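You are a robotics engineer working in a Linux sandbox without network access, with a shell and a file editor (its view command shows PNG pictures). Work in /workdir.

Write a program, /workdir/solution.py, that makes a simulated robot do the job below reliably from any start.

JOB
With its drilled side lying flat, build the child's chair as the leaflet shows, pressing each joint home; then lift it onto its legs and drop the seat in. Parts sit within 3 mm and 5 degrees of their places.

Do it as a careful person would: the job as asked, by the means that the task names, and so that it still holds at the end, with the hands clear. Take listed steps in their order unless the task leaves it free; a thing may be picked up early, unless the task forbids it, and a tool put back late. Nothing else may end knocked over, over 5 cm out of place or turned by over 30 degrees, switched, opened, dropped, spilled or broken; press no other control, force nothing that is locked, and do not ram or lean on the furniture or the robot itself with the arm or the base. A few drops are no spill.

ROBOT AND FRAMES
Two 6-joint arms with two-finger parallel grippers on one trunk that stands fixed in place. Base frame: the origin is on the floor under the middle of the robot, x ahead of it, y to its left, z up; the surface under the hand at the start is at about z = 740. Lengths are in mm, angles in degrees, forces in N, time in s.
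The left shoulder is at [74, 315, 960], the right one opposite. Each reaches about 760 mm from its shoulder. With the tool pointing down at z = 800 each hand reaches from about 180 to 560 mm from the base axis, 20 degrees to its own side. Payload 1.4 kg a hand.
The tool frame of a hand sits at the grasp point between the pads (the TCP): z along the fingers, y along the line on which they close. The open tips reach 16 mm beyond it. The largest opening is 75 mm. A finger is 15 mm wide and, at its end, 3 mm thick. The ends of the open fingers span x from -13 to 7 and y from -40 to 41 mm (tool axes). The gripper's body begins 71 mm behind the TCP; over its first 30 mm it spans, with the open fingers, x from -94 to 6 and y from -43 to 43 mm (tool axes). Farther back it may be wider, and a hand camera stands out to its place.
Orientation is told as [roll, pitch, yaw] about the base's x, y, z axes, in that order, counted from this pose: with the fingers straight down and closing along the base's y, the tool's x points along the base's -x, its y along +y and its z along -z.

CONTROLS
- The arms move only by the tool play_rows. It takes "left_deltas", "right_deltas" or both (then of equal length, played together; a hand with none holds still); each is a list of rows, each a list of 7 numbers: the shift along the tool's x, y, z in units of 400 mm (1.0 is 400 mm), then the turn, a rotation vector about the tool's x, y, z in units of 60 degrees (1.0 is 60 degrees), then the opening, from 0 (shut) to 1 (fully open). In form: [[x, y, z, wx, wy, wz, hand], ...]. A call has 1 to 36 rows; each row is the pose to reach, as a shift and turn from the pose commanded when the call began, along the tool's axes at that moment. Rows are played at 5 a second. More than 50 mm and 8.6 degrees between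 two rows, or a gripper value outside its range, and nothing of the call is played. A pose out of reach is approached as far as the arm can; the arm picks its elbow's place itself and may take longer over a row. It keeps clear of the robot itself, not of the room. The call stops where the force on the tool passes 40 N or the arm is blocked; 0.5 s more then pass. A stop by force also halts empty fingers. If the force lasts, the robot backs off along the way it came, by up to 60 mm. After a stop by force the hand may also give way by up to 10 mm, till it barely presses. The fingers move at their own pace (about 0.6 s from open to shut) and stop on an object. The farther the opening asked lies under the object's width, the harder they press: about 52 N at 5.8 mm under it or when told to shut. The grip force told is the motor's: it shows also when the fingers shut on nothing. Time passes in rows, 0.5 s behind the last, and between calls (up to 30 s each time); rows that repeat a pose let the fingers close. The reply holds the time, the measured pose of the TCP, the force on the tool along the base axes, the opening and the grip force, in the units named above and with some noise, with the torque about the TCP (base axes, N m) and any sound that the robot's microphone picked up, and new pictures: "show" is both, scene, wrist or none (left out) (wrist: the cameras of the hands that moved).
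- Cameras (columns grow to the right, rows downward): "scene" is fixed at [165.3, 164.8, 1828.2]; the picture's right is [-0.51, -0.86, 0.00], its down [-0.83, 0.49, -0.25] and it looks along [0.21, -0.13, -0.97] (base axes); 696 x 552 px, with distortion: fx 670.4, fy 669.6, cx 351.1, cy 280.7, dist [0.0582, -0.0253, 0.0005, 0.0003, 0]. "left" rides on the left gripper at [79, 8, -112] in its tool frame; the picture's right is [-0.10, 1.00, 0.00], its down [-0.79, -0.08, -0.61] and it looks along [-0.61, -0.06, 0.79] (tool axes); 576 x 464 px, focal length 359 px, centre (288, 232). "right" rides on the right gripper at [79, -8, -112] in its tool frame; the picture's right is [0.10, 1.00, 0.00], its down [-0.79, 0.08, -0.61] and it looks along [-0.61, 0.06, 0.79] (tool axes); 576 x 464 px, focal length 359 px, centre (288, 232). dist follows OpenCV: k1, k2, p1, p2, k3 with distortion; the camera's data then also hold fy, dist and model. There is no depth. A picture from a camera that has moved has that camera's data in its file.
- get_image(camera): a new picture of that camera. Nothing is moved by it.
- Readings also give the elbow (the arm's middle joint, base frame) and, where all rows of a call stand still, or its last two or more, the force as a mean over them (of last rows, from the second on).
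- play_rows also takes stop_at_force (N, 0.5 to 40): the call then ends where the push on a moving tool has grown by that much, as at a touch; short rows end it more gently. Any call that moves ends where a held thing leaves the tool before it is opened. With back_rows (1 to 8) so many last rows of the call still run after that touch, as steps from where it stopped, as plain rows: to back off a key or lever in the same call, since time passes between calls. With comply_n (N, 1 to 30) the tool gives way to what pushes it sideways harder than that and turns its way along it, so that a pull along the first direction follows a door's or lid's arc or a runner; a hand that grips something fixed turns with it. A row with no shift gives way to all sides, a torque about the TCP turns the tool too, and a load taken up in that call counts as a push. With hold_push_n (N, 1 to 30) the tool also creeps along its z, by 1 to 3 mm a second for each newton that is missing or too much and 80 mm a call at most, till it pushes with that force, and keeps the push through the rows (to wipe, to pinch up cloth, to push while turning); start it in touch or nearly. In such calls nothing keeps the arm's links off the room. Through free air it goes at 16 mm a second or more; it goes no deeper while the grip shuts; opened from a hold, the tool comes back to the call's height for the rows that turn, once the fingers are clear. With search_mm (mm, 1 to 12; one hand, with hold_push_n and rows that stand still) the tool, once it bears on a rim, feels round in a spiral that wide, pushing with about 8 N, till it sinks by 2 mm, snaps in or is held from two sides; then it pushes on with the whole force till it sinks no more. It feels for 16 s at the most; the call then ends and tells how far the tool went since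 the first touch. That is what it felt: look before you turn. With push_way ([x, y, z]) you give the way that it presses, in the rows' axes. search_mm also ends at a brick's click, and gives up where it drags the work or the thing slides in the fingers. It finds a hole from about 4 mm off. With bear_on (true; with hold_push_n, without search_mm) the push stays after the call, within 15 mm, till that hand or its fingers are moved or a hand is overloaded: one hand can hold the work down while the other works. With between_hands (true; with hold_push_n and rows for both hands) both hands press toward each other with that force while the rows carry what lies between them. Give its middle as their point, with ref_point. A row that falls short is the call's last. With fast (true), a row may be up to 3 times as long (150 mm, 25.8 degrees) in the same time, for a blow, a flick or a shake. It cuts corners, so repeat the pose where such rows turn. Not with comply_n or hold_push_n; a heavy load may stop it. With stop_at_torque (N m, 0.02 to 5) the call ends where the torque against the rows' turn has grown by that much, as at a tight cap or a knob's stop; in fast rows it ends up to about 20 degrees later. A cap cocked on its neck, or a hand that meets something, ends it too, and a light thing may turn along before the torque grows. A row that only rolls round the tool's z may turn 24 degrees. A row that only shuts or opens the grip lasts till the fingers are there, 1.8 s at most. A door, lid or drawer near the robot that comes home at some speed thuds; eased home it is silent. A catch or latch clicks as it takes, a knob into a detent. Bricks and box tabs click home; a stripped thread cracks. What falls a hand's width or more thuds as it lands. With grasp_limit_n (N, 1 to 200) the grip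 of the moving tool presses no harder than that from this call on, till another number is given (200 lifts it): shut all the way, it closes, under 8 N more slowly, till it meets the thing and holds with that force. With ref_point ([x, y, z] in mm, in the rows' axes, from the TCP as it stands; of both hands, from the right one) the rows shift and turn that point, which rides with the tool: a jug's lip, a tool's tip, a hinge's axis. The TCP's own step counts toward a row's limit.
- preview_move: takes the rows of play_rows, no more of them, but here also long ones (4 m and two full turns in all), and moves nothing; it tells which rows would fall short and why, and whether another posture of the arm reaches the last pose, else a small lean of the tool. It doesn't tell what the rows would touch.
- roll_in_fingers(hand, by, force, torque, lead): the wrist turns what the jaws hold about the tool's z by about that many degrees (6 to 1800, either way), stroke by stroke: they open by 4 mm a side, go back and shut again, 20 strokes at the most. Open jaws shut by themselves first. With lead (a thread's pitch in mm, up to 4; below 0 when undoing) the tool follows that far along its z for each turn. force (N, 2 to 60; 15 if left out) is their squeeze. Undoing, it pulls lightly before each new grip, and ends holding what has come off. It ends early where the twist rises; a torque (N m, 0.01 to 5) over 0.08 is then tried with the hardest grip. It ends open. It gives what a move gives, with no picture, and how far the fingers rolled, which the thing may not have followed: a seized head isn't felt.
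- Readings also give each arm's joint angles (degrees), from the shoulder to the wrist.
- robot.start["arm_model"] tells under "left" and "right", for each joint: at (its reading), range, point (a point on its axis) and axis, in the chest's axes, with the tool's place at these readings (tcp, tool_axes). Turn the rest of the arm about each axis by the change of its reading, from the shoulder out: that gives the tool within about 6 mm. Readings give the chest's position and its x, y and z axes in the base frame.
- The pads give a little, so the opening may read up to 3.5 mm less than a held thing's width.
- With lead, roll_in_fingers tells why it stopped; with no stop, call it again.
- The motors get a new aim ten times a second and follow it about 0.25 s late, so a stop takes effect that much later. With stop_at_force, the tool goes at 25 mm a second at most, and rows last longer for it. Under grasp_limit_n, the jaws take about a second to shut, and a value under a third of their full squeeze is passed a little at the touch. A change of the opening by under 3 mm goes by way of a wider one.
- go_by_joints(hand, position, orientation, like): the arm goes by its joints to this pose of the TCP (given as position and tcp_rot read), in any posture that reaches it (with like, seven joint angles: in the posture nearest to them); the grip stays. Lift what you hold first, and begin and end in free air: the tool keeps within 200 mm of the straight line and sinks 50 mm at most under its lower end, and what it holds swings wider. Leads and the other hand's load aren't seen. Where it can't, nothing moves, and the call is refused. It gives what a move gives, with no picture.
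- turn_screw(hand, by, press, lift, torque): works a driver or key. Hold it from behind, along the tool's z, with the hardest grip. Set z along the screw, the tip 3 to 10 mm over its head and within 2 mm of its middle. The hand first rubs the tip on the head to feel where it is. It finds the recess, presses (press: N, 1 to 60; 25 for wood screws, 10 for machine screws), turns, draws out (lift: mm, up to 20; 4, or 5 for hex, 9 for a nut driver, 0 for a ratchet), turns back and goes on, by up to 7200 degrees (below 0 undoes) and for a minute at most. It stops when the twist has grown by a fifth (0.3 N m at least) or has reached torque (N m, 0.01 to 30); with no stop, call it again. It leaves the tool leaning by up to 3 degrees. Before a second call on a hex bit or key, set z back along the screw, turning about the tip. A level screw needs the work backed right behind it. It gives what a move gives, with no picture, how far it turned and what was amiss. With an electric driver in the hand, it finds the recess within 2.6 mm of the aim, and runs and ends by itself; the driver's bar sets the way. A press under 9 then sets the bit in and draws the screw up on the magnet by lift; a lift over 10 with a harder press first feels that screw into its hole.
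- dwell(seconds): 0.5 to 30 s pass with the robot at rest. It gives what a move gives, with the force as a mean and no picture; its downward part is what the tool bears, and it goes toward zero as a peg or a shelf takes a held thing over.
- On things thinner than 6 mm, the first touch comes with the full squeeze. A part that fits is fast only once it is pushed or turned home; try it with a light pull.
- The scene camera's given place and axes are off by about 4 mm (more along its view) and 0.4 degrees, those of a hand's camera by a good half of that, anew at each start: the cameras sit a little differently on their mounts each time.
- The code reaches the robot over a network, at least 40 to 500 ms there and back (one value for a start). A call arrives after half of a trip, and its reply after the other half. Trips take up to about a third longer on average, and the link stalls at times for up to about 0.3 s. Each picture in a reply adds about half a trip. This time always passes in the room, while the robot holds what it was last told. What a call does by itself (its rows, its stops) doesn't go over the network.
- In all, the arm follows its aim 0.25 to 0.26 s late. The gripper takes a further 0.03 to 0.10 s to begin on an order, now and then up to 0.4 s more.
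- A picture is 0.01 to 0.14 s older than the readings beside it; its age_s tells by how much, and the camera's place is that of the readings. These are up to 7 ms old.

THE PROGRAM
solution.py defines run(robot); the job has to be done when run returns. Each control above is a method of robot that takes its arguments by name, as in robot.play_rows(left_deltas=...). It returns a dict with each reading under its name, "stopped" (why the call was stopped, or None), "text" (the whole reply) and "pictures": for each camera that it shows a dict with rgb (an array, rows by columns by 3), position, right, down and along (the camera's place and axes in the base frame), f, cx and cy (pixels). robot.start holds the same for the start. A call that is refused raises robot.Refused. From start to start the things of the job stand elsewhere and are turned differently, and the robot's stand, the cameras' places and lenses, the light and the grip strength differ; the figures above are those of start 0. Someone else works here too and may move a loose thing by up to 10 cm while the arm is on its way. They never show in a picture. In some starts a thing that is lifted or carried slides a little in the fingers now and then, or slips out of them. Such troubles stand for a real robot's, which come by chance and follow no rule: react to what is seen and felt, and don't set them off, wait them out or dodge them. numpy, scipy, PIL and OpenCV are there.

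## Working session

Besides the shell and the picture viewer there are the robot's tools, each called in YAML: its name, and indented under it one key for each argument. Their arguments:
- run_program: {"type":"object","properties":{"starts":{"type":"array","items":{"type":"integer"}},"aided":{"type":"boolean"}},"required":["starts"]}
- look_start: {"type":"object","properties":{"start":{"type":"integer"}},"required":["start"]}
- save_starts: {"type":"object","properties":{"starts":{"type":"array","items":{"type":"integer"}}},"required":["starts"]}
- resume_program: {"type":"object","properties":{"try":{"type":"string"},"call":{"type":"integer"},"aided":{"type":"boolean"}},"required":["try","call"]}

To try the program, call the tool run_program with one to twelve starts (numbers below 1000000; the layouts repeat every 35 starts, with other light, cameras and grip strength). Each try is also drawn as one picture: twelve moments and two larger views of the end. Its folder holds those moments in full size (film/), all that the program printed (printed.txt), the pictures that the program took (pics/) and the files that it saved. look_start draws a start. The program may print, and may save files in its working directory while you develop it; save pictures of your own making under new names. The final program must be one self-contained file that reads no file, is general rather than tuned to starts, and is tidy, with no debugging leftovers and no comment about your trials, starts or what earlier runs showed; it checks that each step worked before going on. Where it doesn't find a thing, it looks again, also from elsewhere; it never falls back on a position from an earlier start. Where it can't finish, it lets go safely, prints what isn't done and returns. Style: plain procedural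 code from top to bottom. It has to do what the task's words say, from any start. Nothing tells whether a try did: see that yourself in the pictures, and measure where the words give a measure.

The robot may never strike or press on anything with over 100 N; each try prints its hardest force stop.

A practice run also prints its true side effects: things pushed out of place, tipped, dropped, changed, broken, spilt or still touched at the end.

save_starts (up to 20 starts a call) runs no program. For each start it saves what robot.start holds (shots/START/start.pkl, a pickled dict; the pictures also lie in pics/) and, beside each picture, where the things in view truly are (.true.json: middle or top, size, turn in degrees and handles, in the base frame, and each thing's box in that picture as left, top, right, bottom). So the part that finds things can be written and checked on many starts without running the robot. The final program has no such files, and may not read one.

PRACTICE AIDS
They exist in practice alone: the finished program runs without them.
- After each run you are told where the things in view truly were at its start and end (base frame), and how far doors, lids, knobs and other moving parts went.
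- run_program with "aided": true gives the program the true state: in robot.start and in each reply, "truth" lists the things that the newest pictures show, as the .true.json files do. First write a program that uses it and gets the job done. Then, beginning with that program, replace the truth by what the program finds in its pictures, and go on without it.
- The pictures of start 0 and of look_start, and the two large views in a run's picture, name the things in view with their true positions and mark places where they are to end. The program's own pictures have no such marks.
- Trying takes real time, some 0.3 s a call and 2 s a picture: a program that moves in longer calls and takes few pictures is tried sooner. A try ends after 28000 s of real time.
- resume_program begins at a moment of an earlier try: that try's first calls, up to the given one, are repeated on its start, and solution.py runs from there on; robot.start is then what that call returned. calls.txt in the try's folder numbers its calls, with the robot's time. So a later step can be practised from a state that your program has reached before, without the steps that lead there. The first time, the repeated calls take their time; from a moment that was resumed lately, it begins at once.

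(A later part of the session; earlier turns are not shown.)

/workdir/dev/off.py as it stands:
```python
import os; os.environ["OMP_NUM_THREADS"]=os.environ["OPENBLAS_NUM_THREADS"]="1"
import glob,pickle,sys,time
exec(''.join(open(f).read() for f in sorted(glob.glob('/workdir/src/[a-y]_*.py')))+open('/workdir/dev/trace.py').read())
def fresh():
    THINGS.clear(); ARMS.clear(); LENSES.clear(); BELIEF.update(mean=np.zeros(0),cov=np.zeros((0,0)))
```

```bash
cd /workdir && sed -n 331,610p src/h_build.py; cat src/i_run.py
```

```text
def press_joints(robot):
    for k in (0, 2, 3, 1, 4, 5):
        press_joint(robot, k)
    loosen("upper", spread((0, 0, 0.5), (0.15, 0.15, 0)))
    track(look_from_above(robot, apply(where("upper"), (*HOLES[1], 0)), 280))
    note('pressed', untwist(inv(UPPER_PLACE) @ THINGS["upper"]["T"]) / spread(1, 1))  #DEV
    if not in_place("upper", UPPER_PLACE):
        loosen("upper", spread((0, 0, 3), (1, 1, 0)))
        raise Mishap("the second side does not sit home")
    HEARD["pop"] = False


# ---------------------------------------------------------------- standing the chair up, and its seat

SEAT_PLACE = pose(np.array([[0, 0, 1], [-1, 0, 0], [0, -1, 0]]), (-1, 2, 119))
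SEAT_CORNERS = np.array([(112, 108, -4), (112, -108, -4), (-78, 0, -4)])
SKEW = 5 * DEG
FEET = np.array(list(itertools.product([-200], (-110, 110), (-9, 247))))


def seat_grasps():
    """Grasps of the seat's front edge that point about at its middle."""
    return [(abs(y) / 300 + abs(swerve), tool_pose((-103, y, -4.5), np.arctan2(-y, 103) + swerve, np.pi / 2, roll), 9)
            for y in (-70, -35, 0, 35, 70) for swerve in (-0.2, 0, 0.2) for roll in (-np.pi / 2, np.pi / 2)]


def tipped_about(point, degrees):
    """Raises the seat's front and lowers its back."""
    return pose(rot(1, degrees * DEG), point) @ inv(shift(*point))


def seat_tilts():
    """A wrist that cannot lie level takes the seat at a slant; the seat then tips to suit the fingers."""
    return [(dip / 30, where("seat") @ tipped_about((-103, 0, -4.5), dip)) for dip in range(0, 25, 6)]


def plan_seat():
    return choose(SIDE, "seat", seat_grasps(), [seat_tilts()] + [[(0, where("lower") @ seat_at(24, out))] for out in (0, 30)], 20)


def seat_effort(holds, around, T):
    """The cost of bringing the seat to the chair at the pose T, in the best of these holds."""
    far, near = (T @ seat_at(20, out) for out in (70, 0))
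    options = cheapest_first((cost + sum(strain(hand, S @ G, inv(G)[:3, 3], 3) for S in (far, near)), hand, G) for cost, hand, G in holds)
    return min((cost + crowding(hand, far @ G, around[hand], 26) for cost, hand, G in options[:2]), default=np.inf)


def chair_grasps():
    """Grasps of a side frame's own seat rail, from outside or from the seat's side, in line with the centre of mass,
    and of a back leg. A rail between the frames is no handle: the chair's weight can turn it on its dowels."""
    grasps = [(abs(lean) / 100, S @ tool_pose((0, 0, 0), yaw, lean * DEG), 36) for yaw in (-np.pi / 2, np.pi / 2)
              for S in (shift(-28, -34, 238), pose(rot(0, np.pi), (-28, -34, 0))) for lean in (-12, 12, *range(-40, 41, 8))]
    grasps += [(0.5, pose(rot(1, np.pi / 2), (-26, -26, z)) @ tool_pose((0, 0, 0), -np.pi / 2, lean * DEG), 15)
               for z in (0.5, 238.5) for lean in (32, 36)]
    return grasps + [(0.5 + abs(lean) / 100, tool_pose((3 + max(lean, 0) / 8, -96, 240), 0, lean * DEG), 28) for lean in (-15, 0, 15, 30)]


def chair_spots():
    """Free poses for the chair, standing or lying, each with the cost of putting the seat in there."""
    def rated(spots):
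        return [(seat_effort(holds, around, T), T) for T in free_spots("lower", (T for T in spots if on_table(apply(T, FEET), 30)), 26)]

    plans = (choose([hand], "seat", [option], [seat_tilts()], 60) for hand in SIDE for option in seat_grasps())
    holds = cheapest_first((plan["cost"], plan["hand"], plan["G"]) for plan in plans if plan is not NO_PLAN)[:12]
    around = {hand: obstacles(hand, "lower", parked=True) for hand in SIDE}
    spots = rated(pose(rot(2, yaw) @ rot(1, -np.pi / 2), (x, y, TABLE + 200)) @ shift(0, 0, -119)
                  for x, y, yaw in RANDOM.uniform((300, -500, -np.pi), (680, 420, np.pi), (10000, 3)))
    spots += rated(shift(x, y, 0) @ T @ pose(rot(0, yaw)) for _, T in cheapest_first(spots)[:50]
                   for x, y, yaw in RANDOM.normal(size=(12, 3)) * (30, 30, 0.12))
    flat = (pose(rot(2, yaw), (x, y, TABLE + 9)) for x, y, yaw in RANDOM.uniform((250, -400, -np.pi), (600, 400, np.pi), (16000, 3)))
    return spots + [(np.inf, T) for T in itertools.islice(free_spots("lower", flat, 20), 500)]


def hops(costs, efforts):
    """The cheapest series of (hold, spot, next spot) from spot 0 on. Each hold has its costs at all spots,
    and an effort remains at the last spot."""
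    left = efforts
    for _ in range(5):
        onward = (costs + left).min(1)
        left = np.minimum(efforts, (costs + onward[:, None]).min(0) + 1)
    series, spot = [], 0
    while left[spot] < efforts[spot]:
        hold = np.argmin(costs[:, spot] + onward)
        series.append((hold, spot, np.argmin(costs[hold] + left)))
        spot = series[-1][2]
    return series


def plan_chair_moves(options):
    """Plans that take the chair from the first of these rated spots to a good one. The costs are guessed from
    the arms' reach, and worked out in full only along the series that looks best."""
    def plan(hold, *places):
        return choose([holds[hold][0]], "lower", [holds[hold][1]], [[(0, spots[k])] for k in places], rises[list(places)])

    def guess(hand, G, T, rise):
        cost = strain(hand, T @ G)
        return cost if cost == np.inf else cost + strain(hand, shift(0, 0, rise) @ T @ G, apply(inv(G), centre), weight)

    efforts, spots = map(np.array, zip(*options))
    holds, (centre, weight) = list(itertools.product(SIDE, chair_grasps())), heft("lower")
    rises = np.where(spots[:, 2, 0] > 0.9, 38, 20)
    costs = np.array([[cost / 2 + guess(hand, G, *place) for place in zip(spots, rises)] for hand, (cost, G, _) in holds])
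    known, blocked = set(), 0
    while len(known) < 4000 and blocked < 8:
        series = hops(costs, efforts)
        unknown = {(hold, k) for hold, *places in series for k in places} - known
        for hold, k in unknown:
            costs[hold, k] = plan(hold, k)["cost"] - holds[hold][1][0] / 2
        known |= unknown
        if not unknown:
            stuck = next((hold for hold, here, there in series if not has_way(plan(hold, there, here))), None)
            note('hops', len(known), len(spots), [(round(float(costs[g, i]), 1), round(float(costs[g, j]), 1), round(float(efforts[j]), 1)) for g, i, j in series], stuck)  #DEV
            if stuck is None:
                return [plan(hold, there, here) for hold, here, there in series]
            costs[stuck], blocked = np.inf, blocked + 1
    return []


def seat_cost():
    return plan_seat()["cost"] if where("lower")[2, 0] > 0.9 else np.inf


def stand_up(robot):
    """Lifts the chair onto its legs, in as many moves as it takes to get it to where a hand can bring the seat."""
    spots = chair_spots()
    for _ in range(6):
        plans = plan_chair_moves([(seat_cost(), where("lower"))] + spots)
        if plans:
            carry(robot, plans[0])
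            note('chair', apply(where("lower"), (0, 0, 119)), np.arctan2(*where("lower")[1::-1, 1]) / DEG // 1); checkpoint('chair set down')  #DEV
        if len(plans) < 2 and seat_cost() < np.inf:
            return
        if not plans:
            break
    raise Mishap("the chair cannot be stood where an arm can bring the seat")


def seat_at(up, out, lead=1, side=0, skew=0):
    """The seat's pose in the chair, raised and drawn forward. Of the two corners that pass between the back legs,
    lead names one; side shifts the seat that way, and a skew holds the other corner back."""
    x, y, _ = SEAT_CORNERS[0]
    return shift(up, out, 0) @ SEAT_PLACE @ pose(rot(2, -lead * skew), (x, lead * (y + side), 0)) @ shift(-x, -lead * y, 0)


def seat_height():
    """How far the seat's highest cleat is above its place. One that rests on a rail is 14 mm above."""
    return offsets("seat", "lower", SEAT_PLACE, np.vstack([s["corners"] for s in SEAT[2:]]))[:, 0].max()


def take_seat(robot):
    """Lifts the seat from its stand, or draws it off the chair. Gives the hand."""
    plan = plan_seat()
    if plan is NO_PLAN:
        raise Mishap("no arm can take the seat to the chair")
    tilt, on_chair = inv(where("seat")) @ plan["poses"][0], rides_on("seat", "lower")
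    hand = grasp(robot, dict(plan, G=tilt @ plan["G"]))
    put("seat", inv(plan["G"]), np.zeros(6), hand)
    loosen("seat", spread((2.5, 0.5, 2.5), 2), where(hand))
    lift(robot, hand, 16 if on_chair else 50 + 200 * tilt[0, 2])
    if on_chair:
        ARMS[hand]["source"] = None, where("seat stand")
        draw_seat_out(robot, hand)
    return hand


def draw_seat_out(robot, hand):
    for out in (8 + offsets("seat", "lower", SEAT_PLACE, SEAT_CORNERS)[:, 1].max(), 48):
        ease(robot, hand, holding_at(hand, "lower", seat_at(26, out)))


def thread_seat(robot, hand, watcher, lead):
    """Takes the seat's back between the back legs, one corner after the other. Tells whether both got in."""
    if not line_up(robot, hand, "lower", seat_at(26, 36, lead, -5, SKEW), SEAT_CORNERS[:2], watcher, [2]):
        return False
    checkpoint('seat lined up')  #DEV
    for side, skew in ((-5, SKEW), (2, SKEW), (2, 0)):
        reply = ease(robot, hand, holding_at(hand, "lower", seat_at(25, 17, lead, side, skew)), "none" if skew else "wrist", pace=4)
    loosen("lower", lying(5, 2))
    loosen("seat", spread((1, 0.3, 1), (0.5, 1.5, 0.5)), where(hand))
    seen = check_hold(hand, picture(robot, watcher)).get("lower", 1) > 0.5
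    check_hold(hand, view_in(reply, hand))
    note('threaded', seen, offsets("seat", "lower", SEAT_PLACE, SEAT_CORNERS).ravel(), truth("seat"), truth("lower"))  #DEV
    return seen and offsets("seat", "lower", SEAT_PLACE, SEAT_CORNERS[:2])[:, 1].max() < 24.5


def seat_tipped(hand, up, degrees):
    """The tool's pose that holds the seat's back this far over its rail and its front higher."""
    return holding_at(hand, "lower", seat_at(up, 3) @ tipped_about((96, 0, -9), degrees))


def sink_seat(robot, hand, watcher):
    """Lowers the seat, back first, till the cleats under it are between the rails. Tells whether they are."""
    line_up(robot, hand, "lower", seat_at(21, 4), SEAT_CORNERS, watcher, [2])
    for radius in (0, 3, 6):
        if radius:
            stir(robot, hand, seat_tipped(hand, 5, 2.5), where(hand)[:3, 3], radius)
        check_hold(hand, view_in(ease(robot, hand, seat_tipped(hand, -1, 3.5), "wrist", pace=4), hand))
        note('seat down', seat_height(), offsets("seat", "lower", SEAT_PLACE, SEAT_CORNERS).ravel(), truth("seat"))  #DEV
        if offsets("seat", "lower", SEAT_PLACE, SEAT_CORNERS[:2])[:, 0].max() < 8:
            return True
    return False


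def let_seat_drop(robot, hand):
    """Rests the seat's back on its rail and opens the fingers so high up that the lower one cannot strike the front rail.
    Then it eases the front down on that finger and draws it out."""
    ARMS[hand].update(burden=(np.zeros(3), 1.5), bias=ARMS[hand]["empty bias"])
    for _ in range(2):
        ease(robot, hand, seat_tipped(hand, 0, 5), learn=0.6, pace=4)
    note('seat tipped', offsets("seat", "lower", SEAT_PLACE, SEAT_CORNERS).ravel(), truth("seat"))  #DEV
    set_jaws(robot, hand, ARMS[hand]["width"] + 6)
    ease(robot, hand, seat_tipped(hand, 0, 3), pace=2)
    note('seat eased', offsets("seat", "lower", SEAT_PLACE, SEAT_CORNERS).ravel(), truth("seat"))  #DEV
    return release(robot, hand, "lower", 6, where("lower")[:3, :2] @ (0.1, 1))


def lower_seat(robot):
    """Slides the seat's notches round the back legs and lowers it onto the rails."""
    hand = take_seat(robot)
    lead = min((1, -1), key=lambda lead: strain(hand, holding_at(hand, "lower", seat_at(25, 30, lead, 0, SKEW))))
    watcher = bring_near(robot, hand, "lower", seat_at(45, 65), SEAT_CORNERS + 10 * UP)
    for swerve in (0.6, -0.6, None):
        if thread_seat(robot, hand, watcher, lead) and sink_seat(robot, hand, watcher):
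            break
        draw_seat_out(robot, hand)
        if swerve is None:
            raise Mishap("the seat does not go in")
        loosen("lower", lying(5, 2))
        view = watch(robot, hand, SEAT_CORNERS + 10 * UP, swerve)
        watcher, lead = view["camera"], -lead
        if check_hold(hand, view).get("lower", 1) < 0.5:
            raise missed("lower")
    checkpoint('seat down')  #DEV
    reply = let_seat_drop(robot, hand)
    put("seat", seat_at(0, 4), spread((4, 4, 3), 1), "lower")
    loosen("lower", lying(3, 1))
    track(picture(robot, watcher))
    track(view_in(reply, hand))
    note('seat left', untwist(inv(SEAT_PLACE) @ THINGS["seat"]["T"]) / spread(1, 1), truth("seat"), truth("lower"))  #DEV


def push_seat_home(robot):
    """The fingers draw the seat forward as they leave; their tips push it back against the legs."""
    def tips(out):
        reach = max(G[0, :3] @ (x, 0, 16) for x in (-4, 7))
        return where("lower") @ SEAT_PLACE @ shift(-9 - reach - out, 0, 1) @ G

    plan = choose(SIDE, "seat", seat_grasps(), [[(0, where("lower") @ seat_at(0, 48))]], 0)
    if plan is NO_PLAN:
        raise Mishap("no arm can push the seat home")
    hand, G = plan["hand"], plan["G"]
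    park(robot, PARTNER[hand])
    ARMS[hand]["opening"] = 4
    track(view_in(travel(robot, hand, joints_for(hand, tips(28)), "wrist"), hand))
    ease(robot, hand, tips(-6), pace=4)
    reply = glide(robot, hand, tips(30), "wrist")
    put("seat", seat_at(THINGS["seat"]["T"][0, 3] - SEAT_PLACE[0, 3], 1), spread(3, 1), "lower")
    loosen("lower", lying(3, 1))
    track(view_in(reply, hand))


def drop_seat_in(robot):
    if not rides_on("seat", "lower") or seat_height() > 6 or JOB["setbacks"] > 2:
        lower_seat(robot)
    for swerve in (0, 0.6, -0.6):
        if seat_height() < 6:
            push_seat_home(robot)
        loosen("seat", spread(5, 1.5))
        share = track(look_from_above(robot, where("seat")[:3, 3], 280, swerve)).get("seat", 0)
        track(picture(robot, "scene"))
        note('seat pushed', share, untwist(inv(SEAT_PLACE) @ THINGS["seat"]["T"]) / spread(1, 1), truth("seat"), truth("lower"))  #DEV
        if share > 0.7 and in_place("seat", SEAT_PLACE):
            return
    raise Mishap("the seat does not lie in its place")


# ---------------------------------------------------------------- the whole job

TRIES = 6


def reachable(hand, poses):
    """The first of these poses to which a hand can take what it holds."""
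    around = obstacles(hand, parked=True)
    for T in poses:
        tools = [holding_at(hand, None, shift(0, 0, z) @ T) for z in (0, 45)]
        if drawn_back(hand, tools[0]) is not None and all(
                strain(hand, P) < 1 and crowding(hand, P, around, ARMS[hand]["gap"] + SPARE) < np.inf for P in tools):
            return T
    raise Mishap(f"the {hand} hand finds no place for what it holds")


def put_back(robot, hand):
    """Returns what a hand holds to where it came from, or lays it near there."""
    name, (base, S) = ARMS[hand]["holds"], ARMS[hand]["source"]
    if apart(where(name), where(base) @ S)[0] < 15:
        release(robot, hand, base)
        return
    glide(robot, hand, shift(0, 0, 35) @ where(hand), pace=8)
    park(robot, PARTNER[hand])
    if base is None:
        moves = RANDOM.normal(size=(600, 3)) * np.linspace((10, 10, 0.1), (200, 200, 2), 600)
        if name == "seat":
            spots = (S @ pose(rot(2, yaw)) @ tipped_about((48, 0, -9), dip) for dip in (0, 10, 20) for yaw in moves[:, 2])
        else:
            spots = free_spots(name, (shift(x, y, 0) @ pose(rot(2, yaw) @ S[:3, :3], S[:3, 3]) for x, y, yaw in moves), 15)
        set_down(robot, hand, reachable(hand, itertools.chain([S], spots)))
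        return
    if is_dowel(name):
        S = inv(where(base)) @ reachable(hand, (where(base) @ S @ turn for turn in turns(24)))
    mate(robot, hand, base, S, [(0, 0, -20)], 26 if base.startswith("rail") else 16)
    release(robot, hand, base)


def empty_hand(robot, hand):
    """Puts back what a hand still holds, or notes that it is gone, and gets the fingers clear."""
    arm = ARMS[hand]
    if has_lost(hand):
        attach(arm["holds"], None)
        THINGS[arm["holds"]]["lost"] = True
        arm.update(holds=None, burden=NO_BURDEN)
    if arm["holds"]:
        put_back(robot, hand)
    arm["bias"] = np.zeros(6)
    if clearance(hand, arm["q"], obstacles(hand), 18) < 18:
        if arm["opening"] == 0:
            set_jaws(robot, hand, arm["gap"] + 12)
        draw_back(robot, hand)


def persist(robot, step, *arguments):
    """Does a step; where it goes amiss, takes stock and tries again. Tells whether it got done."""
    note('STEP', step.__name__, arguments)  #DEV
    for JOB["setbacks"] in range(TRIES):
        try:
            if JOB["setbacks"]:
                for hand in SIDE:
                    empty_hand(robot, hand)
            if JOB["setbacks"] or any(thing["suspect"] for thing in THINGS.values()):
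                note('REVIEW', [n for n in THINGS if THINGS[n]["suspect"]])  #DEV
                review(robot)
            step(robot, *arguments)
            checkpoint(step.__name__)  #DEV
            return True
        except (Mishap, robot.Refused) as trouble:
            print(f"Setback: {trouble}.")
            note('SETBACK', step.__name__, arguments, trouble); checkpoint('setback')  #DEV
    return False


def stand_back(robot):
    """Puts down what the hands still hold and takes them out of the way."""
    for move, hand in itertools.product((empty_hand, empty_hand, park), SIDE):
        try:
            move(robot, hand)
        except (Mishap, robot.Refused) as trouble:
            print(f"While standing back: {trouble}.")


def run(robot):
    stages = [("lay out the drilled side", lay_out_side, [()]),
              ("put six dowels in it", fit_dowel, [(k, False) for k in (5, 4, 1, 3, 0, 2)]),
              ("press on the seat rails", fit_rail, [(0,), (1,)]),
              ("press on the stretchers", fit_rail, [(2,), (3,)]),
              ("press on the back rails", fit_rail, [(5,), (4,)]),
              ("put six dowels in the rails", fit_dowel, [(k, True) for k in (5, 4, 1, 3, 0, 2)]),
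              ("put on the second side", fit_upper, [()]),
              ("press its joints home", press_joints, [()]),
              ("lift the chair onto its legs", stand_up, [()]),
              ("drop the seat in", drop_seat_in, [()])]
    try:
        survey(robot)
    except (Mishap, robot.Refused) as trouble:
        print(f"Not done: the whole job ({trouble}).")
        return
    try:
        while stages and all(persist(robot, stages[0][1], *arguments) for arguments in stages[0][2]):
            stages.pop(0)
    finally:
        stand_back(robot)
    undone = [words for words, _, _ in stages] + ["press home a joint that was heard to come apart"] * HEARD["pop"]
    print("Not done: " + "; ".join(undone) + "." if undone else "The chair stands, with its seat in.")
```

```bash
cd /workdir && cat dev/wall.py; ls runs | tail -5; ls runs/028; (time timeout 500 python3 dev/wall.py 028) 2>&1 | tail -30
```

```text
exec(open('/workdir/dev/off.py').read())
os.makedirs('/tmp/t6',exist_ok=True); os.chdir('/tmp/t6'); DEV['draw']=False
for R in sys.argv[1:]:
    st,reps=pickle.load(open(f'/workdir/runs/{R}/survey.pkl','rb')); fresh(); t=time.time()
    begin_belief(st); v=digest(st,reps); miss=[n for n,x in THINGS.items() if x['lost']]
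    if miss: print(R,'MISSING',miss); continue
    conclude(v); DEV['truth']=st.get('truth') or []
    for r in reps:
        if len(r.get('truth') or [])>len(DEV['truth']): DEV['truth']=r['truth']
    f=THINGS['room']['solids']
    errs=[truth(n).split(' d')[-1] for n in ('seat','lower','upper')]
    print(R,f'{time.time()-t:.0f}s','seatx',int(where('seat')[0,3]),'edge',JOB['edge'],'wall',f[0]['corners'][0,0],[tuple(s['corners'][0,:2].astype(int).tolist()) for s in f[1:-2]],f[-2]['corners'][-1,1],f[-1]['corners'][0,1],*errs,flush=True)
028_start65
028_start66
028_start67
028_start68
028_start69
Traceback (most recent call last):
  File "/workdir/dev/wall.py", line 4, in <module>
    st,reps=pickle.load(open(f'/workdir/runs/{R}/survey.pkl','rb')); fresh(); t=time.time()
                        ~~~~^^^^^^^^^^^^^^^^^^^^^^^^^^^^^^^^^^^^^^
FileNotFoundError: [Errno 2] No such file or directory: '/workdir/runs/028/survey.pkl'

real	0m0.652s
user	0m0.512s
sys	0m0.090sls: cannot access 'runs/028': No such file or directory
```

```bash
cd /workdir && (time (timeout 500 python3 dev/wall.py 028_start6{0,2,4} & timeout 500 python3 dev/wall.py 028_start6{5,6,9}; wait)) 2>&1 | tail -30; df -h /workdir /tmp; du -sh runs
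```

```text
028_start60 47s seatx 628 edge 198.0 wall 896.0 [(708, -160), (706, -140), (706, 0), (706, 140)] -676.0 474.0 [ 3.8 -1.  12. ] [ 3.1 -0.1 -0. ] |-
028_start65 48s seatx 569 edge 140.0 wall 834.0 [(650, -240), (646, -140), (640, 0), (640, 140)] -760.0 374.0 [-5.8  0.5 12. ] [-5.5  2.2  0. ] |-
028_start62 42s seatx 576 edge 150.0 wall 838.0 [(662, -160), (662, -140), (650, -120), (650, 0), (648, 140)] -676.0 470.0 [ 1.2 -1.5 12. ] [-0.3 -1.5 -0. ] |-
028_start66 41s seatx 680 edge 246.0 wall 942.0 [(810, -280), (748, -260), (748, -140), (750, -100), (750, 0), (752, 140)] -760.0 372.0 [ 5.1 -0.  12. ] [5.1 0.5 0. ] |-
028_start64 45s seatx 575 edge 146.0 wall 838.0 [(672, -80), (658, -20), (652, 0), (650, 140), (648, 280)] -630.0 520.0 [ 0.4 -2.7 12. ] [-0.7 -2.2 -0. ] |-
028_start69 47s seatx 618 edge 178.0 wall 884.0 [(694, -260), (694, -140), (724, -40), (724, 0), (696, 60), (696, 140)] -760.0 370.0 [-6.4 -4.5 12. ] [-5.1 -3.1  0. ] |-

real	2m16.916s
user	4m16.093s
sys	0m5.673s
Filesystem      Size  Used Avail Use% Mounted on
/dev/vda        252G   11G   71G  13% /
/dev/vda        252G   11G   71G  13% /
8.7G	runs
```

```bash
cd /workdir; cp -r src /tmp/src_029; (nohup nice -n 19 python3 /workdir/dev/endsim.py 7 8 9 11 13 15 17 20 25 26 27 28 32 33 34 10 12 14 16 18 19 21 22 23 24 > /tmp/end029.txt 2>&1 &) ; sleep 5; cat /tmp/end029.txt
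```

```text
(no output)
```

run_program:
  starts: [99,100,101,70,71,72,73,74,75,76]
  aided: true

```text
start 99: the program ran to its end; ended at 1923 s after 549 calls; force stops 0; side effects: none; picture: runs/029_start99/film.png
truly, at the start (base frame, mm): left side frame middle [419.0, 19.0, 749.0], turned -85.0 degrees; chair dowel middle [449.0, 378.0, 765.0], turned -90.0 degrees; chair dowel middle [449.0, 346.0, 765.0], turned -90.0 degrees; chair dowel middle [449.0, 314.0, 765.0], turned -90.0 degrees; chair dowel middle [449.0, 282.0, 765.0], turned -90.0 degrees; chair dowel middle [494.0, 378.0, 765.0], turned -90.0 degrees; chair dowel middle [494.0, 346.0, 765.0], turned -90.0 degrees; chair dowel middle [494.0, 314.0, 765.0], turned -90.0 degrees; chair dowel middle [494.0, 282.0, 765.0], turned -90.0 degrees; chair dowel middle [539.0, 378.0, 765.0], turned -90.0 degrees; chair dowel middle [539.0, 346.0, 765.0], turned -90.0 degrees; chair dowel middle [539.0, 314.0, 765.0], turned -90.0 degrees; chair dowel middle [539.0, 282.0, 765.0], turned -90.0 degrees; drop-in seat middle [575.0, -280.0, 797.0], turned -90.0 degrees; pine seat rail middle [315.0, -158.0, 758.0], turned -91.0 degrees; pine seat rail middle [298.0, -210.0, 758.0], turned -87.0 degrees
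truly, at the end (base frame, mm): left side frame middle [482.0, 170.0, 940.0], turned 6.0 degrees; drop-in seat middle [493.0, 50.0, 928.0], turned -84.0 degrees; thin stretcher middle [399.0, 41.0, 825.0], turned -174.0 degrees; wide back rail middle [590.0, 61.0, 1108.0], turned -174.0 degrees; wide back rail middle [590.0, 61.0, 1025.0], turned -174.0 degrees; right side frame middle [507.0, -67.0, 940.0], turned 6.0 degrees
Setback: rail 3 has slipped out of the fingers.
The chair stands, with its seat in.

start 100: the program ran to its end; ended at 1877 s after 523 calls; force stops 0; side effects: none; picture: runs/029_start100/film.png
truly, at the start (base frame, mm): left side frame middle [370.0, -132.0, 749.0], turned -90.0 degrees; chair dowel middle [449.0, 228.0, 765.0], turned -90.0 degrees; chair dowel middle [449.0, 196.0, 765.0], turned -90.0 degrees; chair dowel middle [449.0, 164.0, 765.0], turned -90.0 degrees; chair dowel middle [449.0, 132.0, 765.0], turned -90.0 degrees; chair dowel middle [494.0, 228.0, 765.0], turned -90.0 degrees; chair dowel middle [494.0, 196.0, 765.0], turned -90.0 degrees; chair dowel middle [494.0, 164.0, 765.0], turned -90.0 degrees; chair dowel middle [494.0, 132.0, 765.0], turned -90.0 degrees; chair dowel middle [539.0, 228.0, 765.0], turned -90.0 degrees; chair dowel middle [539.0, 196.0, 765.0], turned -90.0 degrees; chair dowel middle [539.0, 164.0, 765.0], turned -90.0 degrees; chair dowel middle [539.0, 132.0, 765.0], turned -90.0 degrees; drop-in seat middle [575.0, -430.0, 797.0], turned -90.0 degrees; pine seat rail middle [305.0, -288.0, 758.0], turned -86.0 degrees; pine seat rail middle [333.0, -342.0, 758.0], turned -86.0 degrees
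truly, at the end (base frame, mm): left side frame middle [476.0, 89.0, 749.0], turned -22.0 degrees; drop-in seat middle [576.0, -430.0, 797.0], turned -90.0 degrees; pine seat rail middle [377.0, 99.0, 868.0], turned -22.0 degrees; thin stretcher middle [344.0, 18.0, 868.0], turned 157.0 degrees; thin stretcher middle [522.0, -54.0, 868.0], turned 158.0 degrees; wide back rail middle [597.0, 132.0, 868.0], turned 157.0 degrees; wide back rail middle [628.0, 209.0, 868.0], turned 159.0 degrees; right side frame middle [476.0, 89.0, 987.0], turned -22.0 degrees
Setback: lower has slipped out of the fingers.
Setback: lower is not where it was.
Setback: the chair cannot be stood where an arm can bring the seat.
Setback: the chair cannot be stood where an arm can bring the seat.
Setback: the left arm finds no free way.
Setback: the left arm finds no free way.
While standing back: the left arm finds no free way.
Not done: lift the chair onto its legs; drop the seat in.

start 101: the program ran to its end; ended at 1898 s after 556 calls; force stops 0; side effects: none; picture: runs/029_start101/film.png
truly, at the start (base frame, mm): left side frame middle [494.0, -159.0, 749.0], turned -89.0 degrees; chair dowel middle [549.0, 228.0, 765.0], turned -90.0 degrees; chair dowel middle [549.0, 196.0, 765.0], turned -90.0 degrees; chair dowel middle [549.0, 164.0, 765.0], turned -90.0 degrees; chair dowel middle [549.0, 132.0, 765.0], turned -90.0 degrees; chair dowel middle [594.0, 228.0, 765.0], turned -90.0 degrees; chair dowel middle [594.0, 196.0, 765.0], turned -90.0 degrees; chair dowel middle [594.0, 164.0, 765.0], turned -90.0 degrees; chair dowel middle [594.0, 132.0, 765.0], turned -90.0 degrees; chair dowel middle [639.0, 228.0, 765.0], turned -90.0 degrees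; chair dowel middle [639.0, 196.0, 765.0], turned -90.0 degrees; chair dowel middle [639.0, 164.0, 765.0], turned -90.0 degrees; chair dowel middle [639.0, 132.0, 765.0], turned -90.0 degrees; drop-in seat middle [675.0, -430.0, 797.0], turned -90.0 degrees; pine seat rail middle [418.0, -310.0, 758.0], turned -85.0 degrees; pine seat rail middle [414.0, -353.0, 758.0], turned -90.0 degrees
truly, at the end (base frame, mm): left side frame middle [462.0, 314.0, 940.0], turned -7.0 degrees; drop-in seat middle [446.0, 196.0, 928.0], turned -97.0 degrees; wide back rail middle [544.0, 185.0, 1025.0], turned 173.0 degrees; wide back rail middle [544.0, 185.0, 1108.0], turned 173.0 degrees; right side frame middle [434.0, 78.0, 940.0], turned -7.0 degrees
truly, parts that move: fittings box lid flap turns from 90 (shut) to 0 (open) degrees: 0 at the start, 0 to 0 on the way, 0 at the end
Setback: rail 4 is not where it was.
The chair stands, with its seat in.

start 70: the program ran to its end; ended at 1834 s after 520 calls; force stops 0; side effects: none; picture: runs/029_start70/film.png
truly, at the start (base frame, mm): left side frame middle [422.0, 3.0, 749.0], turned -87.0 degrees; chair dowel middle [449.0, 378.0, 765.0], turned -90.0 degrees; chair dowel middle [449.0, 346.0, 765.0], turned -90.0 degrees; chair dowel middle [449.0, 314.0, 765.0], turned -90.0 degrees; chair dowel middle [449.0, 282.0, 765.0], turned -90.0 degrees; chair dowel middle [494.0, 378.0, 765.0], turned -90.0 degrees; chair dowel middle [494.0, 346.0, 765.0], turned -90.0 degrees; chair dowel middle [494.0, 314.0, 765.0], turned -90.0 degrees; chair dowel middle [494.0, 282.0, 765.0], turned -90.0 degrees; chair dowel middle [539.0, 378.0, 765.0], turned -90.0 degrees; chair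 dowel middle [539.0, 346.0, 765.0], turned -90.0 degrees; chair dowel middle [539.0, 314.0, 765.0], turned -90.0 degrees; chair dowel middle [539.0, 282.0, 765.0], turned -90.0 degrees; drop-in seat middle [575.0, -280.0, 797.0], turned -90.0 degrees; pine seat rail middle [303.0, -159.0, 758.0], turned -93.0 degrees; pine seat rail middle [302.0, -206.0, 758.0], turned -87.0 degrees
truly, at the end (base frame, mm): left side frame middle [400.0, 424.0, 940.0], turned 30.0 degrees; drop-in seat middle [457.0, 320.0, 928.0], turned -60.0 degrees; pine seat rail middle [542.0, 369.0, 912.0], turned -150.0 degrees; pine seat rail middle [376.0, 273.0, 912.0], turned 30.0 degrees; thin stretcher middle [376.0, 273.0, 825.0], turned -150.0 degrees; wide back rail middle [542.0, 369.0, 1025.0], turned -150.0 degrees; wide back rail middle [542.0, 369.0, 1108.0], turned -150.0 degrees; right side frame middle [518.0, 218.0, 940.0], turned 30.0 degrees
Setback: too little of rail 1 is in sight.
Setback: rail 3 is not where it was.
Setback: too little of rail 4 is in sight.
The chair stands, with its seat in.

start 71: the program ran to its end; ended at 1690 s after 528 calls; force stops 0; side effects: none; picture: runs/029_start71/film.png
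truly, at the start (base frame, mm): left side frame middle [400.0, -78.0, 749.0], turned -91.0 degrees; chair dowel middle [449.0, 278.0, 765.0], turned -90.0 degrees; chair dowel middle [449.0, 246.0, 765.0], turned -90.0 degrees; chair dowel middle [449.0, 214.0, 765.0], turned -90.0 degrees; chair dowel middle [449.0, 182.0, 765.0], turned -90.0 degrees; chair dowel middle [494.0, 278.0, 765.0], turned -90.0 degrees; chair dowel middle [494.0, 246.0, 765.0], turned -90.0 degrees; chair dowel middle [494.0, 214.0, 765.0], turned -90.0 degrees; chair dowel middle [494.0, 182.0, 765.0], turned -90.0 degrees; chair dowel middle [539.0, 278.0, 765.0], turned -90.0 degrees; chair dowel middle [539.0, 246.0, 765.0], turned -90.0 degrees; chair dowel middle [539.0, 214.0, 765.0], turned -90.0 degrees; chair dowel middle [539.0, 182.0, 765.0], turned -90.0 degrees; drop-in seat middle [575.0, -380.0, 797.0], turned -90.0 degrees; pine seat rail middle [335.0, -237.0, 758.0], turned -96.0 degrees; pine seat rail middle [310.0, -303.0, 758.0], turned -85.0 degrees
truly, at the end (base frame, mm): left side frame middle [501.0, 357.0, 940.0], turned -7.0 degrees; drop-in seat middle [484.0, 239.0, 928.0], turned -97.0 degrees; pine seat rail middle [582.0, 227.0, 912.0], turned 173.0 degrees; thin stretcher middle [391.0, 251.0, 825.0], turned 173.0 degrees; wide back rail middle [582.0, 227.0, 1025.0], turned 173.0 degrees; wide back rail middle [582.0, 227.0, 1108.0], turned 173.0 degrees; right side frame middle [472.0, 121.0, 940.0], turned -7.0 degrees
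Setback: no arm can take rail 2 to its dowel.
Setback: rail 3 has slipped out of the fingers.
The chair stands, with its seat in.

start 72: the program ran to its end; ended at 1756 s after 501 calls; force stops 0; side effects: none; picture: runs/029_start72/film.png
truly, at the start (base frame, mm): left side frame middle [413.0, 25.0, 749.0], turned -89.0 degrees; chair dowel middle [449.0, 378.0, 765.0], turned -90.0 degrees; chair dowel middle [449.0, 346.0, 765.0], turned -90.0 degrees; chair dowel middle [449.0, 314.0, 765.0], turned -90.0 degrees; chair dowel middle [449.0, 282.0, 765.0], turned -90.0 degrees; chair dowel middle [494.0, 378.0, 765.0], turned -90.0 degrees; chair dowel middle [494.0, 346.0, 765.0], turned -90.0 degrees; chair dowel middle [494.0, 314.0, 765.0], turned -90.0 degrees; chair dowel middle [494.0, 282.0, 765.0], turned -90.0 degrees; chair dowel middle [539.0, 378.0, 765.0], turned -90.0 degrees; chair dowel middle [539.0, 346.0, 765.0], turned -90.0 degrees; chair dowel middle [539.0, 314.0, 765.0], turned -90.0 degrees; chair dowel middle [539.0, 282.0, 765.0], turned -90.0 degrees; drop-in seat middle [575.0, -280.0, 797.0], turned -90.0 degrees; pine seat rail middle [383.0, -125.0, 758.0], turned -91.0 degrees; pine seat rail middle [309.0, -175.0, 758.0], turned -84.0 degrees
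truly, at the end (base frame, mm): left side frame middle [414.0, 433.0, 940.0], turned 26.0 degrees; drop-in seat middle [465.0, 324.0, 928.0], turned -64.0 degrees; pine seat rail middle [553.0, 368.0, 912.0], turned 26.0 degrees; pine seat rail middle [380.0, 284.0, 912.0], turned -154.0 degrees; thin stretcher middle [380.0, 284.0, 825.0], turned -154.0 degrees; wide back rail middle [553.0, 368.0, 1108.0], turned -154.0 degrees; wide back rail middle [553.0, 368.0, 1025.0], turned -154.0 degrees; right side frame middle [519.0, 219.0, 940.0], turned 26.0 degrees
The chair stands, with its seat in.

start 73: the program ran to its end; ended at 1939 s after 525 calls; force stops 0; side effects: none; picture: runs/029_start73/film.png
truly, at the start (base frame, mm): left side frame middle [510.0, -42.0, 749.0], turned -95.0 degrees; chair dowel middle [549.0, 328.0, 765.0], turned -90.0 degrees; chair dowel middle [549.0, 296.0, 765.0], turned -90.0 degrees; chair dowel middle [549.0, 264.0, 765.0], turned -90.0 degrees; chair dowel middle [549.0, 232.0, 765.0], turned -90.0 degrees; chair dowel middle [594.0, 328.0, 765.0], turned -90.0 degrees; chair dowel middle [594.0, 296.0, 765.0], turned -90.0 degrees; chair dowel middle [594.0, 264.0, 765.0], turned -90.0 degrees; chair dowel middle [594.0, 232.0, 765.0], turned -90.0 degrees; chair dowel middle [639.0, 328.0, 765.0], turned -90.0 degrees; chair dowel middle [639.0, 296.0, 765.0], turned -90.0 degrees; chair dowel middle [639.0, 264.0, 765.0], turned -90.0 degrees; chair dowel middle [639.0, 232.0, 765.0], turned -90.0 degrees; drop-in seat middle [675.0, -330.0, 797.0], turned -90.0 degrees; pine seat rail middle [414.0, -204.0, 758.0], turned -90.0 degrees; pine seat rail middle [418.0, -255.0, 758.0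], turned -93.0 degrees
truly, at the end (base frame, mm): left side frame middle [645.0, 49.0, 940.0], turned -50.0 degrees; drop-in seat middle [661.0, -338.0, 797.0], turned -89.0 degrees; pine seat rail middle [492.0, 45.0, 912.0], turned 130.0 degrees; pine seat rail middle [616.0, -101.0, 912.0], turned 130.0 degrees; thin stretcher middle [616.0, -101.0, 825.0], turned -50.0 degrees; thin stretcher middle [492.0, 45.0, 825.0], turned 130.0 degrees; wide back rail middle [616.0, -101.0, 1108.0], turned 130.0 degrees; wide back rail middle [616.0, -101.0, 1025.0], turned 130.0 degrees; right side frame middle [464.0, -105.0, 940.0], turned -50.0 degrees
Setback: the seat does not go in.
Setback: seat is not where it was.
Setback: no arm can take the seat to the chair.
Setback: no arm can take the seat to the chair.
Setback: no arm can take the seat to the chair.
Setback: no arm can take the seat to the chair.
Not done: drop the seat in.

start 74: the program ran to its end; ended at 1731 s after 539 calls; force stops 0; side effects: none; picture: runs/029_start74/film.png
truly, at the start (base frame, mm): left side frame middle [447.0, -108.0, 749.0], turned -93.0 degrees; chair dowel middle [499.0, 278.0, 765.0], turned -90.0 degrees; chair dowel middle [499.0, 246.0, 765.0], turned -90.0 degrees; chair dowel middle [499.0, 214.0, 765.0], turned -90.0 degrees; chair dowel middle [499.0, 182.0, 765.0], turned -90.0 degrees; chair dowel middle [544.0, 278.0, 765.0], turned -90.0 degrees; chair dowel middle [544.0, 246.0, 765.0], turned -90.0 degrees; chair dowel middle [544.0, 214.0, 765.0], turned -90.0 degrees; chair dowel middle [544.0, 182.0, 765.0], turned -90.0 degrees; chair dowel middle [589.0, 278.0, 765.0], turned -90.0 degrees; chair dowel middle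 [589.0, 246.0, 765.0], turned -90.0 degrees; chair dowel middle [589.0, 214.0, 765.0], turned -90.0 degrees; chair dowel middle [589.0, 182.0, 765.0], turned -90.0 degrees; drop-in seat middle [625.0, -380.0, 797.0], turned -90.0 degrees; pine seat rail middle [369.0, -257.0, 758.0], turned -87.0 degrees; pine seat rail middle [376.0, -304.0, 758.0], turned -87.0 degrees
truly, at the end (base frame, mm): left side frame middle [493.0, 350.0, 940.0], turned -4.0 degrees; drop-in seat middle [482.0, 230.0, 928.0], turned -94.0 degrees; thin stretcher middle [389.0, 238.0, 825.0], turned 176.0 degrees; wide back rail middle [580.0, 224.0, 1025.0], turned 176.0 degrees; wide back rail middle [580.0, 224.0, 1108.0], turned 176.0 degrees; right side frame middle [476.0, 112.0, 940.0], turned -4.0 degrees
truly, parts that move: fittings box lid flap turns from 90 (shut) to 0 (open) degrees: 0 at the start, 0 to 0 on the way, 0 at the end
Setback: rail 5 is not where it was.
The chair stands, with its seat in.

start 75: the program ran to its end; ended at 1839 s after 503 calls; force stops 0; side effects: none; picture: runs/029_start75/film.png
truly, at the start (base frame, mm): left side frame middle [383.0, -93.0, 749.0], turned -84.0 degrees; chair dowel middle [449.0, 278.0, 765.0], turned -90.0 degrees; chair dowel middle [449.0, 246.0, 765.0], turned -90.0 degrees; chair dowel middle [449.0, 214.0, 765.0], turned -90.0 degrees; chair dowel middle [449.0, 182.0, 765.0], turned -90.0 degrees; chair dowel middle [494.0, 278.0, 765.0], turned -90.0 degrees; chair dowel middle [494.0, 246.0, 765.0], turned -90.0 degrees; chair dowel middle [494.0, 214.0, 765.0], turned -90.0 degrees; chair dowel middle [494.0, 182.0, 765.0], turned -90.0 degrees; chair dowel middle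 [539.0, 278.0, 765.0], turned -90.0 degrees; chair dowel middle [539.0, 246.0, 765.0], turned -90.0 degrees; chair dowel middle [539.0, 214.0, 765.0], turned -90.0 degrees; chair dowel middle [539.0, 182.0, 765.0], turned -90.0 degrees; drop-in seat middle [575.0, -380.0, 797.0], turned -90.0 degrees; pine seat rail middle [314.0, -254.0, 758.0], turned -90.0 degrees; pine seat rail middle [301.0, -298.0, 758.0], turned -94.0 degrees
truly, at the end (base frame, mm): left side frame middle [514.0, 335.0, 940.0], turned -8.0 degrees; drop-in seat middle [493.0, 218.0, 928.0], turned -98.0 degrees; pine seat rail middle [401.0, 231.0, 912.0], turned 172.0 degrees; thin stretcher middle [401.0, 231.0, 825.0], turned 172.0 degrees; wide back rail middle [592.0, 203.0, 1108.0], turned 172.0 degrees; wide back rail middle [592.0, 203.0, 1025.0], turned 172.0 degrees; right side frame middle [479.0, 100.0, 940.0], turned -8.0 degrees
The chair stands, with its seat in.

start 76: the program ran to its end; ended at 1838 s after 528 calls; force stops 0; side effects: none; picture: runs/029_start76/film.png
truly, at the start (base frame, mm): left side frame middle [479.0, -2.0, 749.0], turned -89.0 degrees; chair dowel middle [549.0, 378.0, 765.0], turned -90.0 degrees; chair dowel middle [549.0, 346.0, 765.0], turned -90.0 degrees; chair dowel middle [549.0, 314.0, 765.0], turned -90.0 degrees; chair dowel middle [549.0, 282.0, 765.0], turned -90.0 degrees; chair dowel middle [594.0, 378.0, 765.0], turned -90.0 degrees; chair dowel middle [594.0, 346.0, 765.0], turned -90.0 degrees; chair dowel middle [594.0, 314.0, 765.0], turned -90.0 degrees; chair dowel middle [594.0, 282.0, 765.0], turned -90.0 degrees; chair dowel middle [639.0, 378.0, 765.0], turned -90.0 degrees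; chair dowel middle [639.0, 346.0, 765.0], turned -90.0 degrees; chair dowel middle [639.0, 314.0, 765.0], turned -90.0 degrees; chair dowel middle [639.0, 282.0, 765.0], turned -90.0 degrees; drop-in seat middle [675.0, -280.0, 797.0], turned -90.0 degrees; pine seat rail middle [414.0, -154.0, 758.0], turned -90.0 degrees; pine seat rail middle [411.0, -199.0, 758.0], turned -85.0 degrees
truly, at the end (base frame, mm): left side frame middle [612.0, 429.0, 940.0], turned -14.0 degrees; drop-in seat middle [581.0, 315.0, 928.0], turned -103.0 degrees; pine seat rail middle [490.0, 337.0, 913.0], turned 166.0 degrees; thin stretcher middle [490.0, 337.0, 826.0], turned 166.0 degrees; wide back rail middle [678.0, 290.0, 1108.0], turned 166.0 degrees; wide back rail middle [677.0, 291.0, 1025.0], turned 166.0 degrees; right side frame middle [555.0, 198.0, 940.0], turned -14.0 degrees
Setback: lower has slipped out of the fingers.
The chair stands, with its seat in.
```

```bash
cd /workdir; cat /tmp/end029.txt; grep -v -E " ease |view|cand" runs/029_start100/notes.txt | sed -n '/STEP press_joints/,$p' | cut -c1-260
```

```text
7 7 [417. -89.] 150 ok 111s [456. 203.] 100 lR0.5[-28,-34,238,][0,6,-8,] lL0.3[-28,-34,238,][0,-5,-8,] lL0.5[-26,-26,238,][-8,-6,-0,] sR1.1 
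8 8 [ 380. -137.] 200 ok 237s [518. 183.] 85 lR1.2[-28,-34,238,][-0,2,-10,] sR0.8 
9 9 [428. -62.] 200 ok 206s [477.  54.] 67 lR1.9[-28,-34,238,][-0,2,-10,] sR1.5 
11 11 [375.  37.] 150 ok 80s [492. 372.] 83 lL0.9[-28,-34,238,][0,-5,-8,] sR1.8 
13 13 [420. -55.] 150 ok 101s [476. 269.] 106 lL1.0[-28,-34,238,][0,-5,-8,] lL0.5[-26,-26,238,][-8,-6,-0,] sR1.5 
15 15 [428. -83.] 250 ok 92s [473. 228.] 83 lR0.5[-28,-34,238,][0,6,-8,] lR1.1[-28,-34,238,][-0,2,-10,] sR0.7 
17 17 [428. -63.] 250 ok 87s [522.  63.] 68 lR1.1[-28,-34,238,][-0,2,-10,] sR1.4 
20 20 [413. -30.] 150 ok 103s [464. 256.] 102 lL0.4[-28,-34,238,][0,-5,-8,] lL0.5[-26,-26,238,][-8,-6,-0,] sR1.1 
25 25 [416. -60.] 200 ok 135s [524. 266.] 108 lL0.6[-28,-34,238,][0,-5,-8,] lL0.5[-26,-26,238,][-8,-6,-0,] sR1.0 
26 26 [416. -32.] 200 ok 156s [552.  46.] 88 lL0.5[-28,-34,238,][0,-5,-8,] lR0.3[-28,-34,238,][0,-4,-9,] sR1.4 
27 27 [420. -55.] 150 ok 120s [441. 252.] 103 lL0.9[-28,-34,238,][0,-5,-8,] lL0.5[-26,-26,238,][-8,-6,-0,] sR1.5 
28 28 [404.  -6.] 250 ok 78s [574. 344.] 82 lL1.0[-28,-34,238,][0,-5,-8,] sR1.3 
32 32 [404. -16.] 200 ok 116s [526. 331.] 81 lL0.9[-28,-34,238,][0,-5,-8,] sR1.2 
33 33 [378.  25.] 150 ok 98s [480.  47.] 100 lL0.3[-28,-34,238,][0,-5,-8,] lR0.4[-28,-34,238,][0,-4,-9,] sR1.8 
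34 34 [ 417. -138.] 200 ok 53s [471. 192.] 80 lR0.8[-28,-34,238,][-0,2,-10,] sR0.8 
10 10 [ 428. -132.] 250 ok 48s [518. 198.] 82 lR0.8[-28,-34,238,][-0,1,-10,] sR0.8 
12 12 [428. -66.] 250 ok 74s [557.  17.] 63 lR1.1[-28,-34,238,][-0,2,-10,] sR1.3 
14 14 [400. -83.] 150 ok 63s [462. 223.] 86 lR0.8[-28,-34,238,][-0,1,-10,] sR1.0 
16 16 [392.  40.] 250 ok 67s [564. 394.] 82 lL0.6[-28,-34,238,][0,-5,-8,] sL1.3 
18 18 [392.  26.] 250 ok 57s [542. 344.] 83 lL1.0[-28,-34,238,][0,-5,-8,] sR0.9 
19 19 [404.   2.] 250 ok 66s [548. 339.] 80 lL0.8[-28,-34,238,][0,-5,-8,] sR1.0 
21 21 [380.  70.] 150 ok 105s [498.  95.] 95 lL0.3[-28,-34,238,][0,-5,-8,] lR0.3[-28,-34,238,][0,-4,-9,] sR1.4 
22 22 [422. -29.] 150 ok 115s [468. 262.] 102 lL0.4[-28,-34,238,][0,-5,-8,] lL0.5[-26,-26,238,][-8,-6,-0,] sR1.3 
23 23 [416. -36.] 250 ok 189s [529.  -3.] 43 lL1.0[-28,-34,238,][0,-5,-8,] sR1.3 
24 24 [392.   7.] 150 ok 189s [470.  91.] 100 lL0.4[-28,-34,238,][0,-5,-8,] lR0.3[-28,-34,238,][0,-4,-9,] sR1.5 
[1438s c445] STEP press_joints ()
[1438s c445] plan joint right 0.19 25.0
[1453s c449] press 24 [ 0.06  0.2  21.64] [ 351.03  -31.97 1007.02]
[1456s c451] joint 0 {'snap': True, 'pop': False} |-
[1456s c451] plan joint right 0.19 25.0
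[1466s c454] press 24 [ 0.18  0.8  20.68] [ 265.56  -33.06 1005.7 ]
[1469s c456] joint 2 {'snap': True, 'pop': False} |-
[1469s c456] plan joint right 0.22 25.0
[1479s c459] press 24 [ 0.21  0.5  19.61] [ 261.82 -224.8  1007.19]
[1482s c461] joint 3 {'snap': True, 'pop': False} |-
[1482s c461] plan joint right 0.19 25.0
[1492s c464] press 24 [ 1.76  1.67 21.09] [ 349.87 -224.32 1005.9 ]
[1495s c466] joint 1 {'snap': True, 'pop': False} |-
[1495s c466] plan joint right 0.2 25.0
[1505s c469] press 24 [ 0.83  0.32 22.12] [ 463.41 -224.18 1006.8 ]
[1508s c471] joint 4 {'snap': True, 'pop': False} |-
[1508s c471] plan joint right 0.36 35.0
[1517s c474] press 20.92 [ 1.61  0.55 17.08] [ 545.04 -224.37 1007.13]
[1521s c476] joint 5 {'snap': True, 'pop': False} |-
[1525s c477] pressed [ 0.05  0.12  0.08  0.12 -0.11  0.2 ]
[1525s c477] CHECKPOINT press_joints
[1525s c477] STEP stand_up ()
[1525s c477] way? plan right 0.52 [-0.    0.21 -0.98] [-28. -34. 238.] [ 23.69  54.57  88.57 -56.93 -65.64  90.85] [ 13.31   4.05  92.43  78.54 -12.22 103.63]
[1525s c477] hops 2 1127 [(0.4, 0.1, 0.7)] None
[1525s c477] plan lower right 0.52 17 [-0.    0.21 -0.98] [-28. -34. 238.] [ 24.  61.  88. -62. -66.  91.] [ 13.   4. 102.  69. -12. 104.]
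[1563s c479] doubt [0.19 0.21 0.35]
[1567s c481] grasped lower 35.6 |lower T[380, -120, 749] y-90 t0 d[ 2.2 -7.2  0.2]
[1571s c482] SLID lower [np.float64(0.89)]
[1571s c482] lifted |lower T[387, -123, 775] y-90 t1 d[ 2.6 -5.7  1. ] [ 357.52 -159.67 1028.43] [-1.1  0.1 -9.2] (array([-23.21,  19.36, 115.97]), np.float64(9.217781856))
[1586s c484]    >> heard: thud, thud, thud | stopped in row 20 (right hand): the held thing left the tool; the commanded pose is now the measured one
[1586s c484] SETBACK stand_up () lower has slipped out of the fingers
[1586s c484] CHECKPOINT setback
[1591s c487] REVIEW []
[1609s c491] found again lower False [ 526.13  135.82 1362.28] [ 714.41  142.15 1362.29] |lower T[476, 89, 749] y-22 t0 d[238.4  53.1 613.3]
[1623s c493] found again lower False [ 526.13  135.82 1362.28] [ 714.36  141.25 1362.29] |lower T[476, 89, 749] y-22 t0 d[238.4  52.3 613.3]
[1637s c495] found again lower False [ 526.13  135.82 1362.28] [ 713.23  141.71 1362.29] |lower T[476, 89, 749] y-22 t0 d[237.2  52.7 613.3]
[1637s c495] way? plan left 0.49 [ 0.   -0.41 -0.91] [-28. -34. 238.] [-48.46  16.31  73.99  76.26 -20.15 -56.66] [-45.45  18.69  43.96  23.43 -36.66  89.71]
[1637s c495] way? plan right 0.49 [ 0.   -0.41 -0.91] [-28. -34. 238.] [ 15.13  53.38  91.02 -57.57 -61.51  90.3 ] [54.83 26.86 59.38 72.55 14.42 38.39]
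[1637s c495] hops 114 1911 [(0.4, 0.3, inf), (0.2, 0.1, 1.3)] None
[1637s c495] plan lower left 0.81 17 [ 0.   -0.41 -0.91] [-28. -34. 238.] [-49.  15.  85.  67. -20. -57.] [-46.  11.  65.  10. -37.  90.]
[1673s c496] SETBACK stand_up () lower is not where it was
[1673s c496] CHECKPOINT setback
[1673s c496] REVIEW ['lower']
[1700s c500] found again lower False [ 713.23  141.71 1362.29] [ 710.08  136.73 1362.29] |lower T[476, 89, 749] y-22 t0 d[234.1  47.7 613.3]
[1716s c502] found again lower False [ 713.23  141.71 1362.29] [ 704.96  112.64 1362.29] |lower T[476, 89, 749] y-22 t0 d[229.   23.6 613.3]
[1732s c505] found again lower False [ 713.23  141.71 1362.29] [ 984.71  285.12 1362.29] |lower T[476, 89, 749] y-22 t0 d[508.7 196.1 613.3]
[1732s c505] hops 0 1886 [] None
[1732s c505] SETBACK stand_up () the chair cannot be stood where an arm can bring the seat
[1732s c505] CHECKPOINT setback
[1732s c505] REVIEW []
[1732s c508] found again lower False [ 984.71  285.12 1362.29] [1071.54  454.92 1362.29] |lower T[476, 89, 749] y-22 t0 d[595.5 365.9 613.3]
[1732s c510] found again lower False [ 984.71  285.12 1362.29] [1075.32  518.52 1362.29] |lower T[476, 89, 749] y-22 t0 d[599.3 429.5 613.3]
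[1788s c512] found again lower False [ 984.71  285.12 1362.29] [ 814.02  847.51 1362.29] |lower T[476, 89, 749] y-22 t0 d[338.  758.5 613.3]
[1788s c512] hops 0 2011 [] None
[1788s c512] SETBACK stand_up () the chair cannot be stood where an arm can bring the seat
[1788s c512] CHECKPOINT setback
[1788s c512] REVIEW ['lower']
[1838s c517] found again lower False [ 814.02  847.51 1362.29] [ 609.76 1086.67 1362.29] |lower T[476, 89, 749] y-22 t0 d[133.8 997.7 613.3]
[1856s c519] found again lower False [ 814.02  847.51 1362.29] [ 345.35  645.37 1362.29] |lower T[476, 89, 749] y-22 t0 d[-130.6  556.4  613.3]
[1863s c520] SETBACK stand_up () the left arm finds no free way
[1863s c520] CHECKPOINT setback
[1871s c521] REVIEW []
[1871s c521] SETBACK stand_up () the left arm finds no free way
[1871s c521] CHECKPOINT setback
[1877s c523]    >> left hand out of reach, approached as far as the arm can: row 7 (row 7: joint 4 at its end (1 is at the shoulder); short by 7.0 mm and 1.0 degrees)
[1877s c523] wall 3002.5 cpu 511.34 rss 519
[1877s c523] CHECKPOINT end
```

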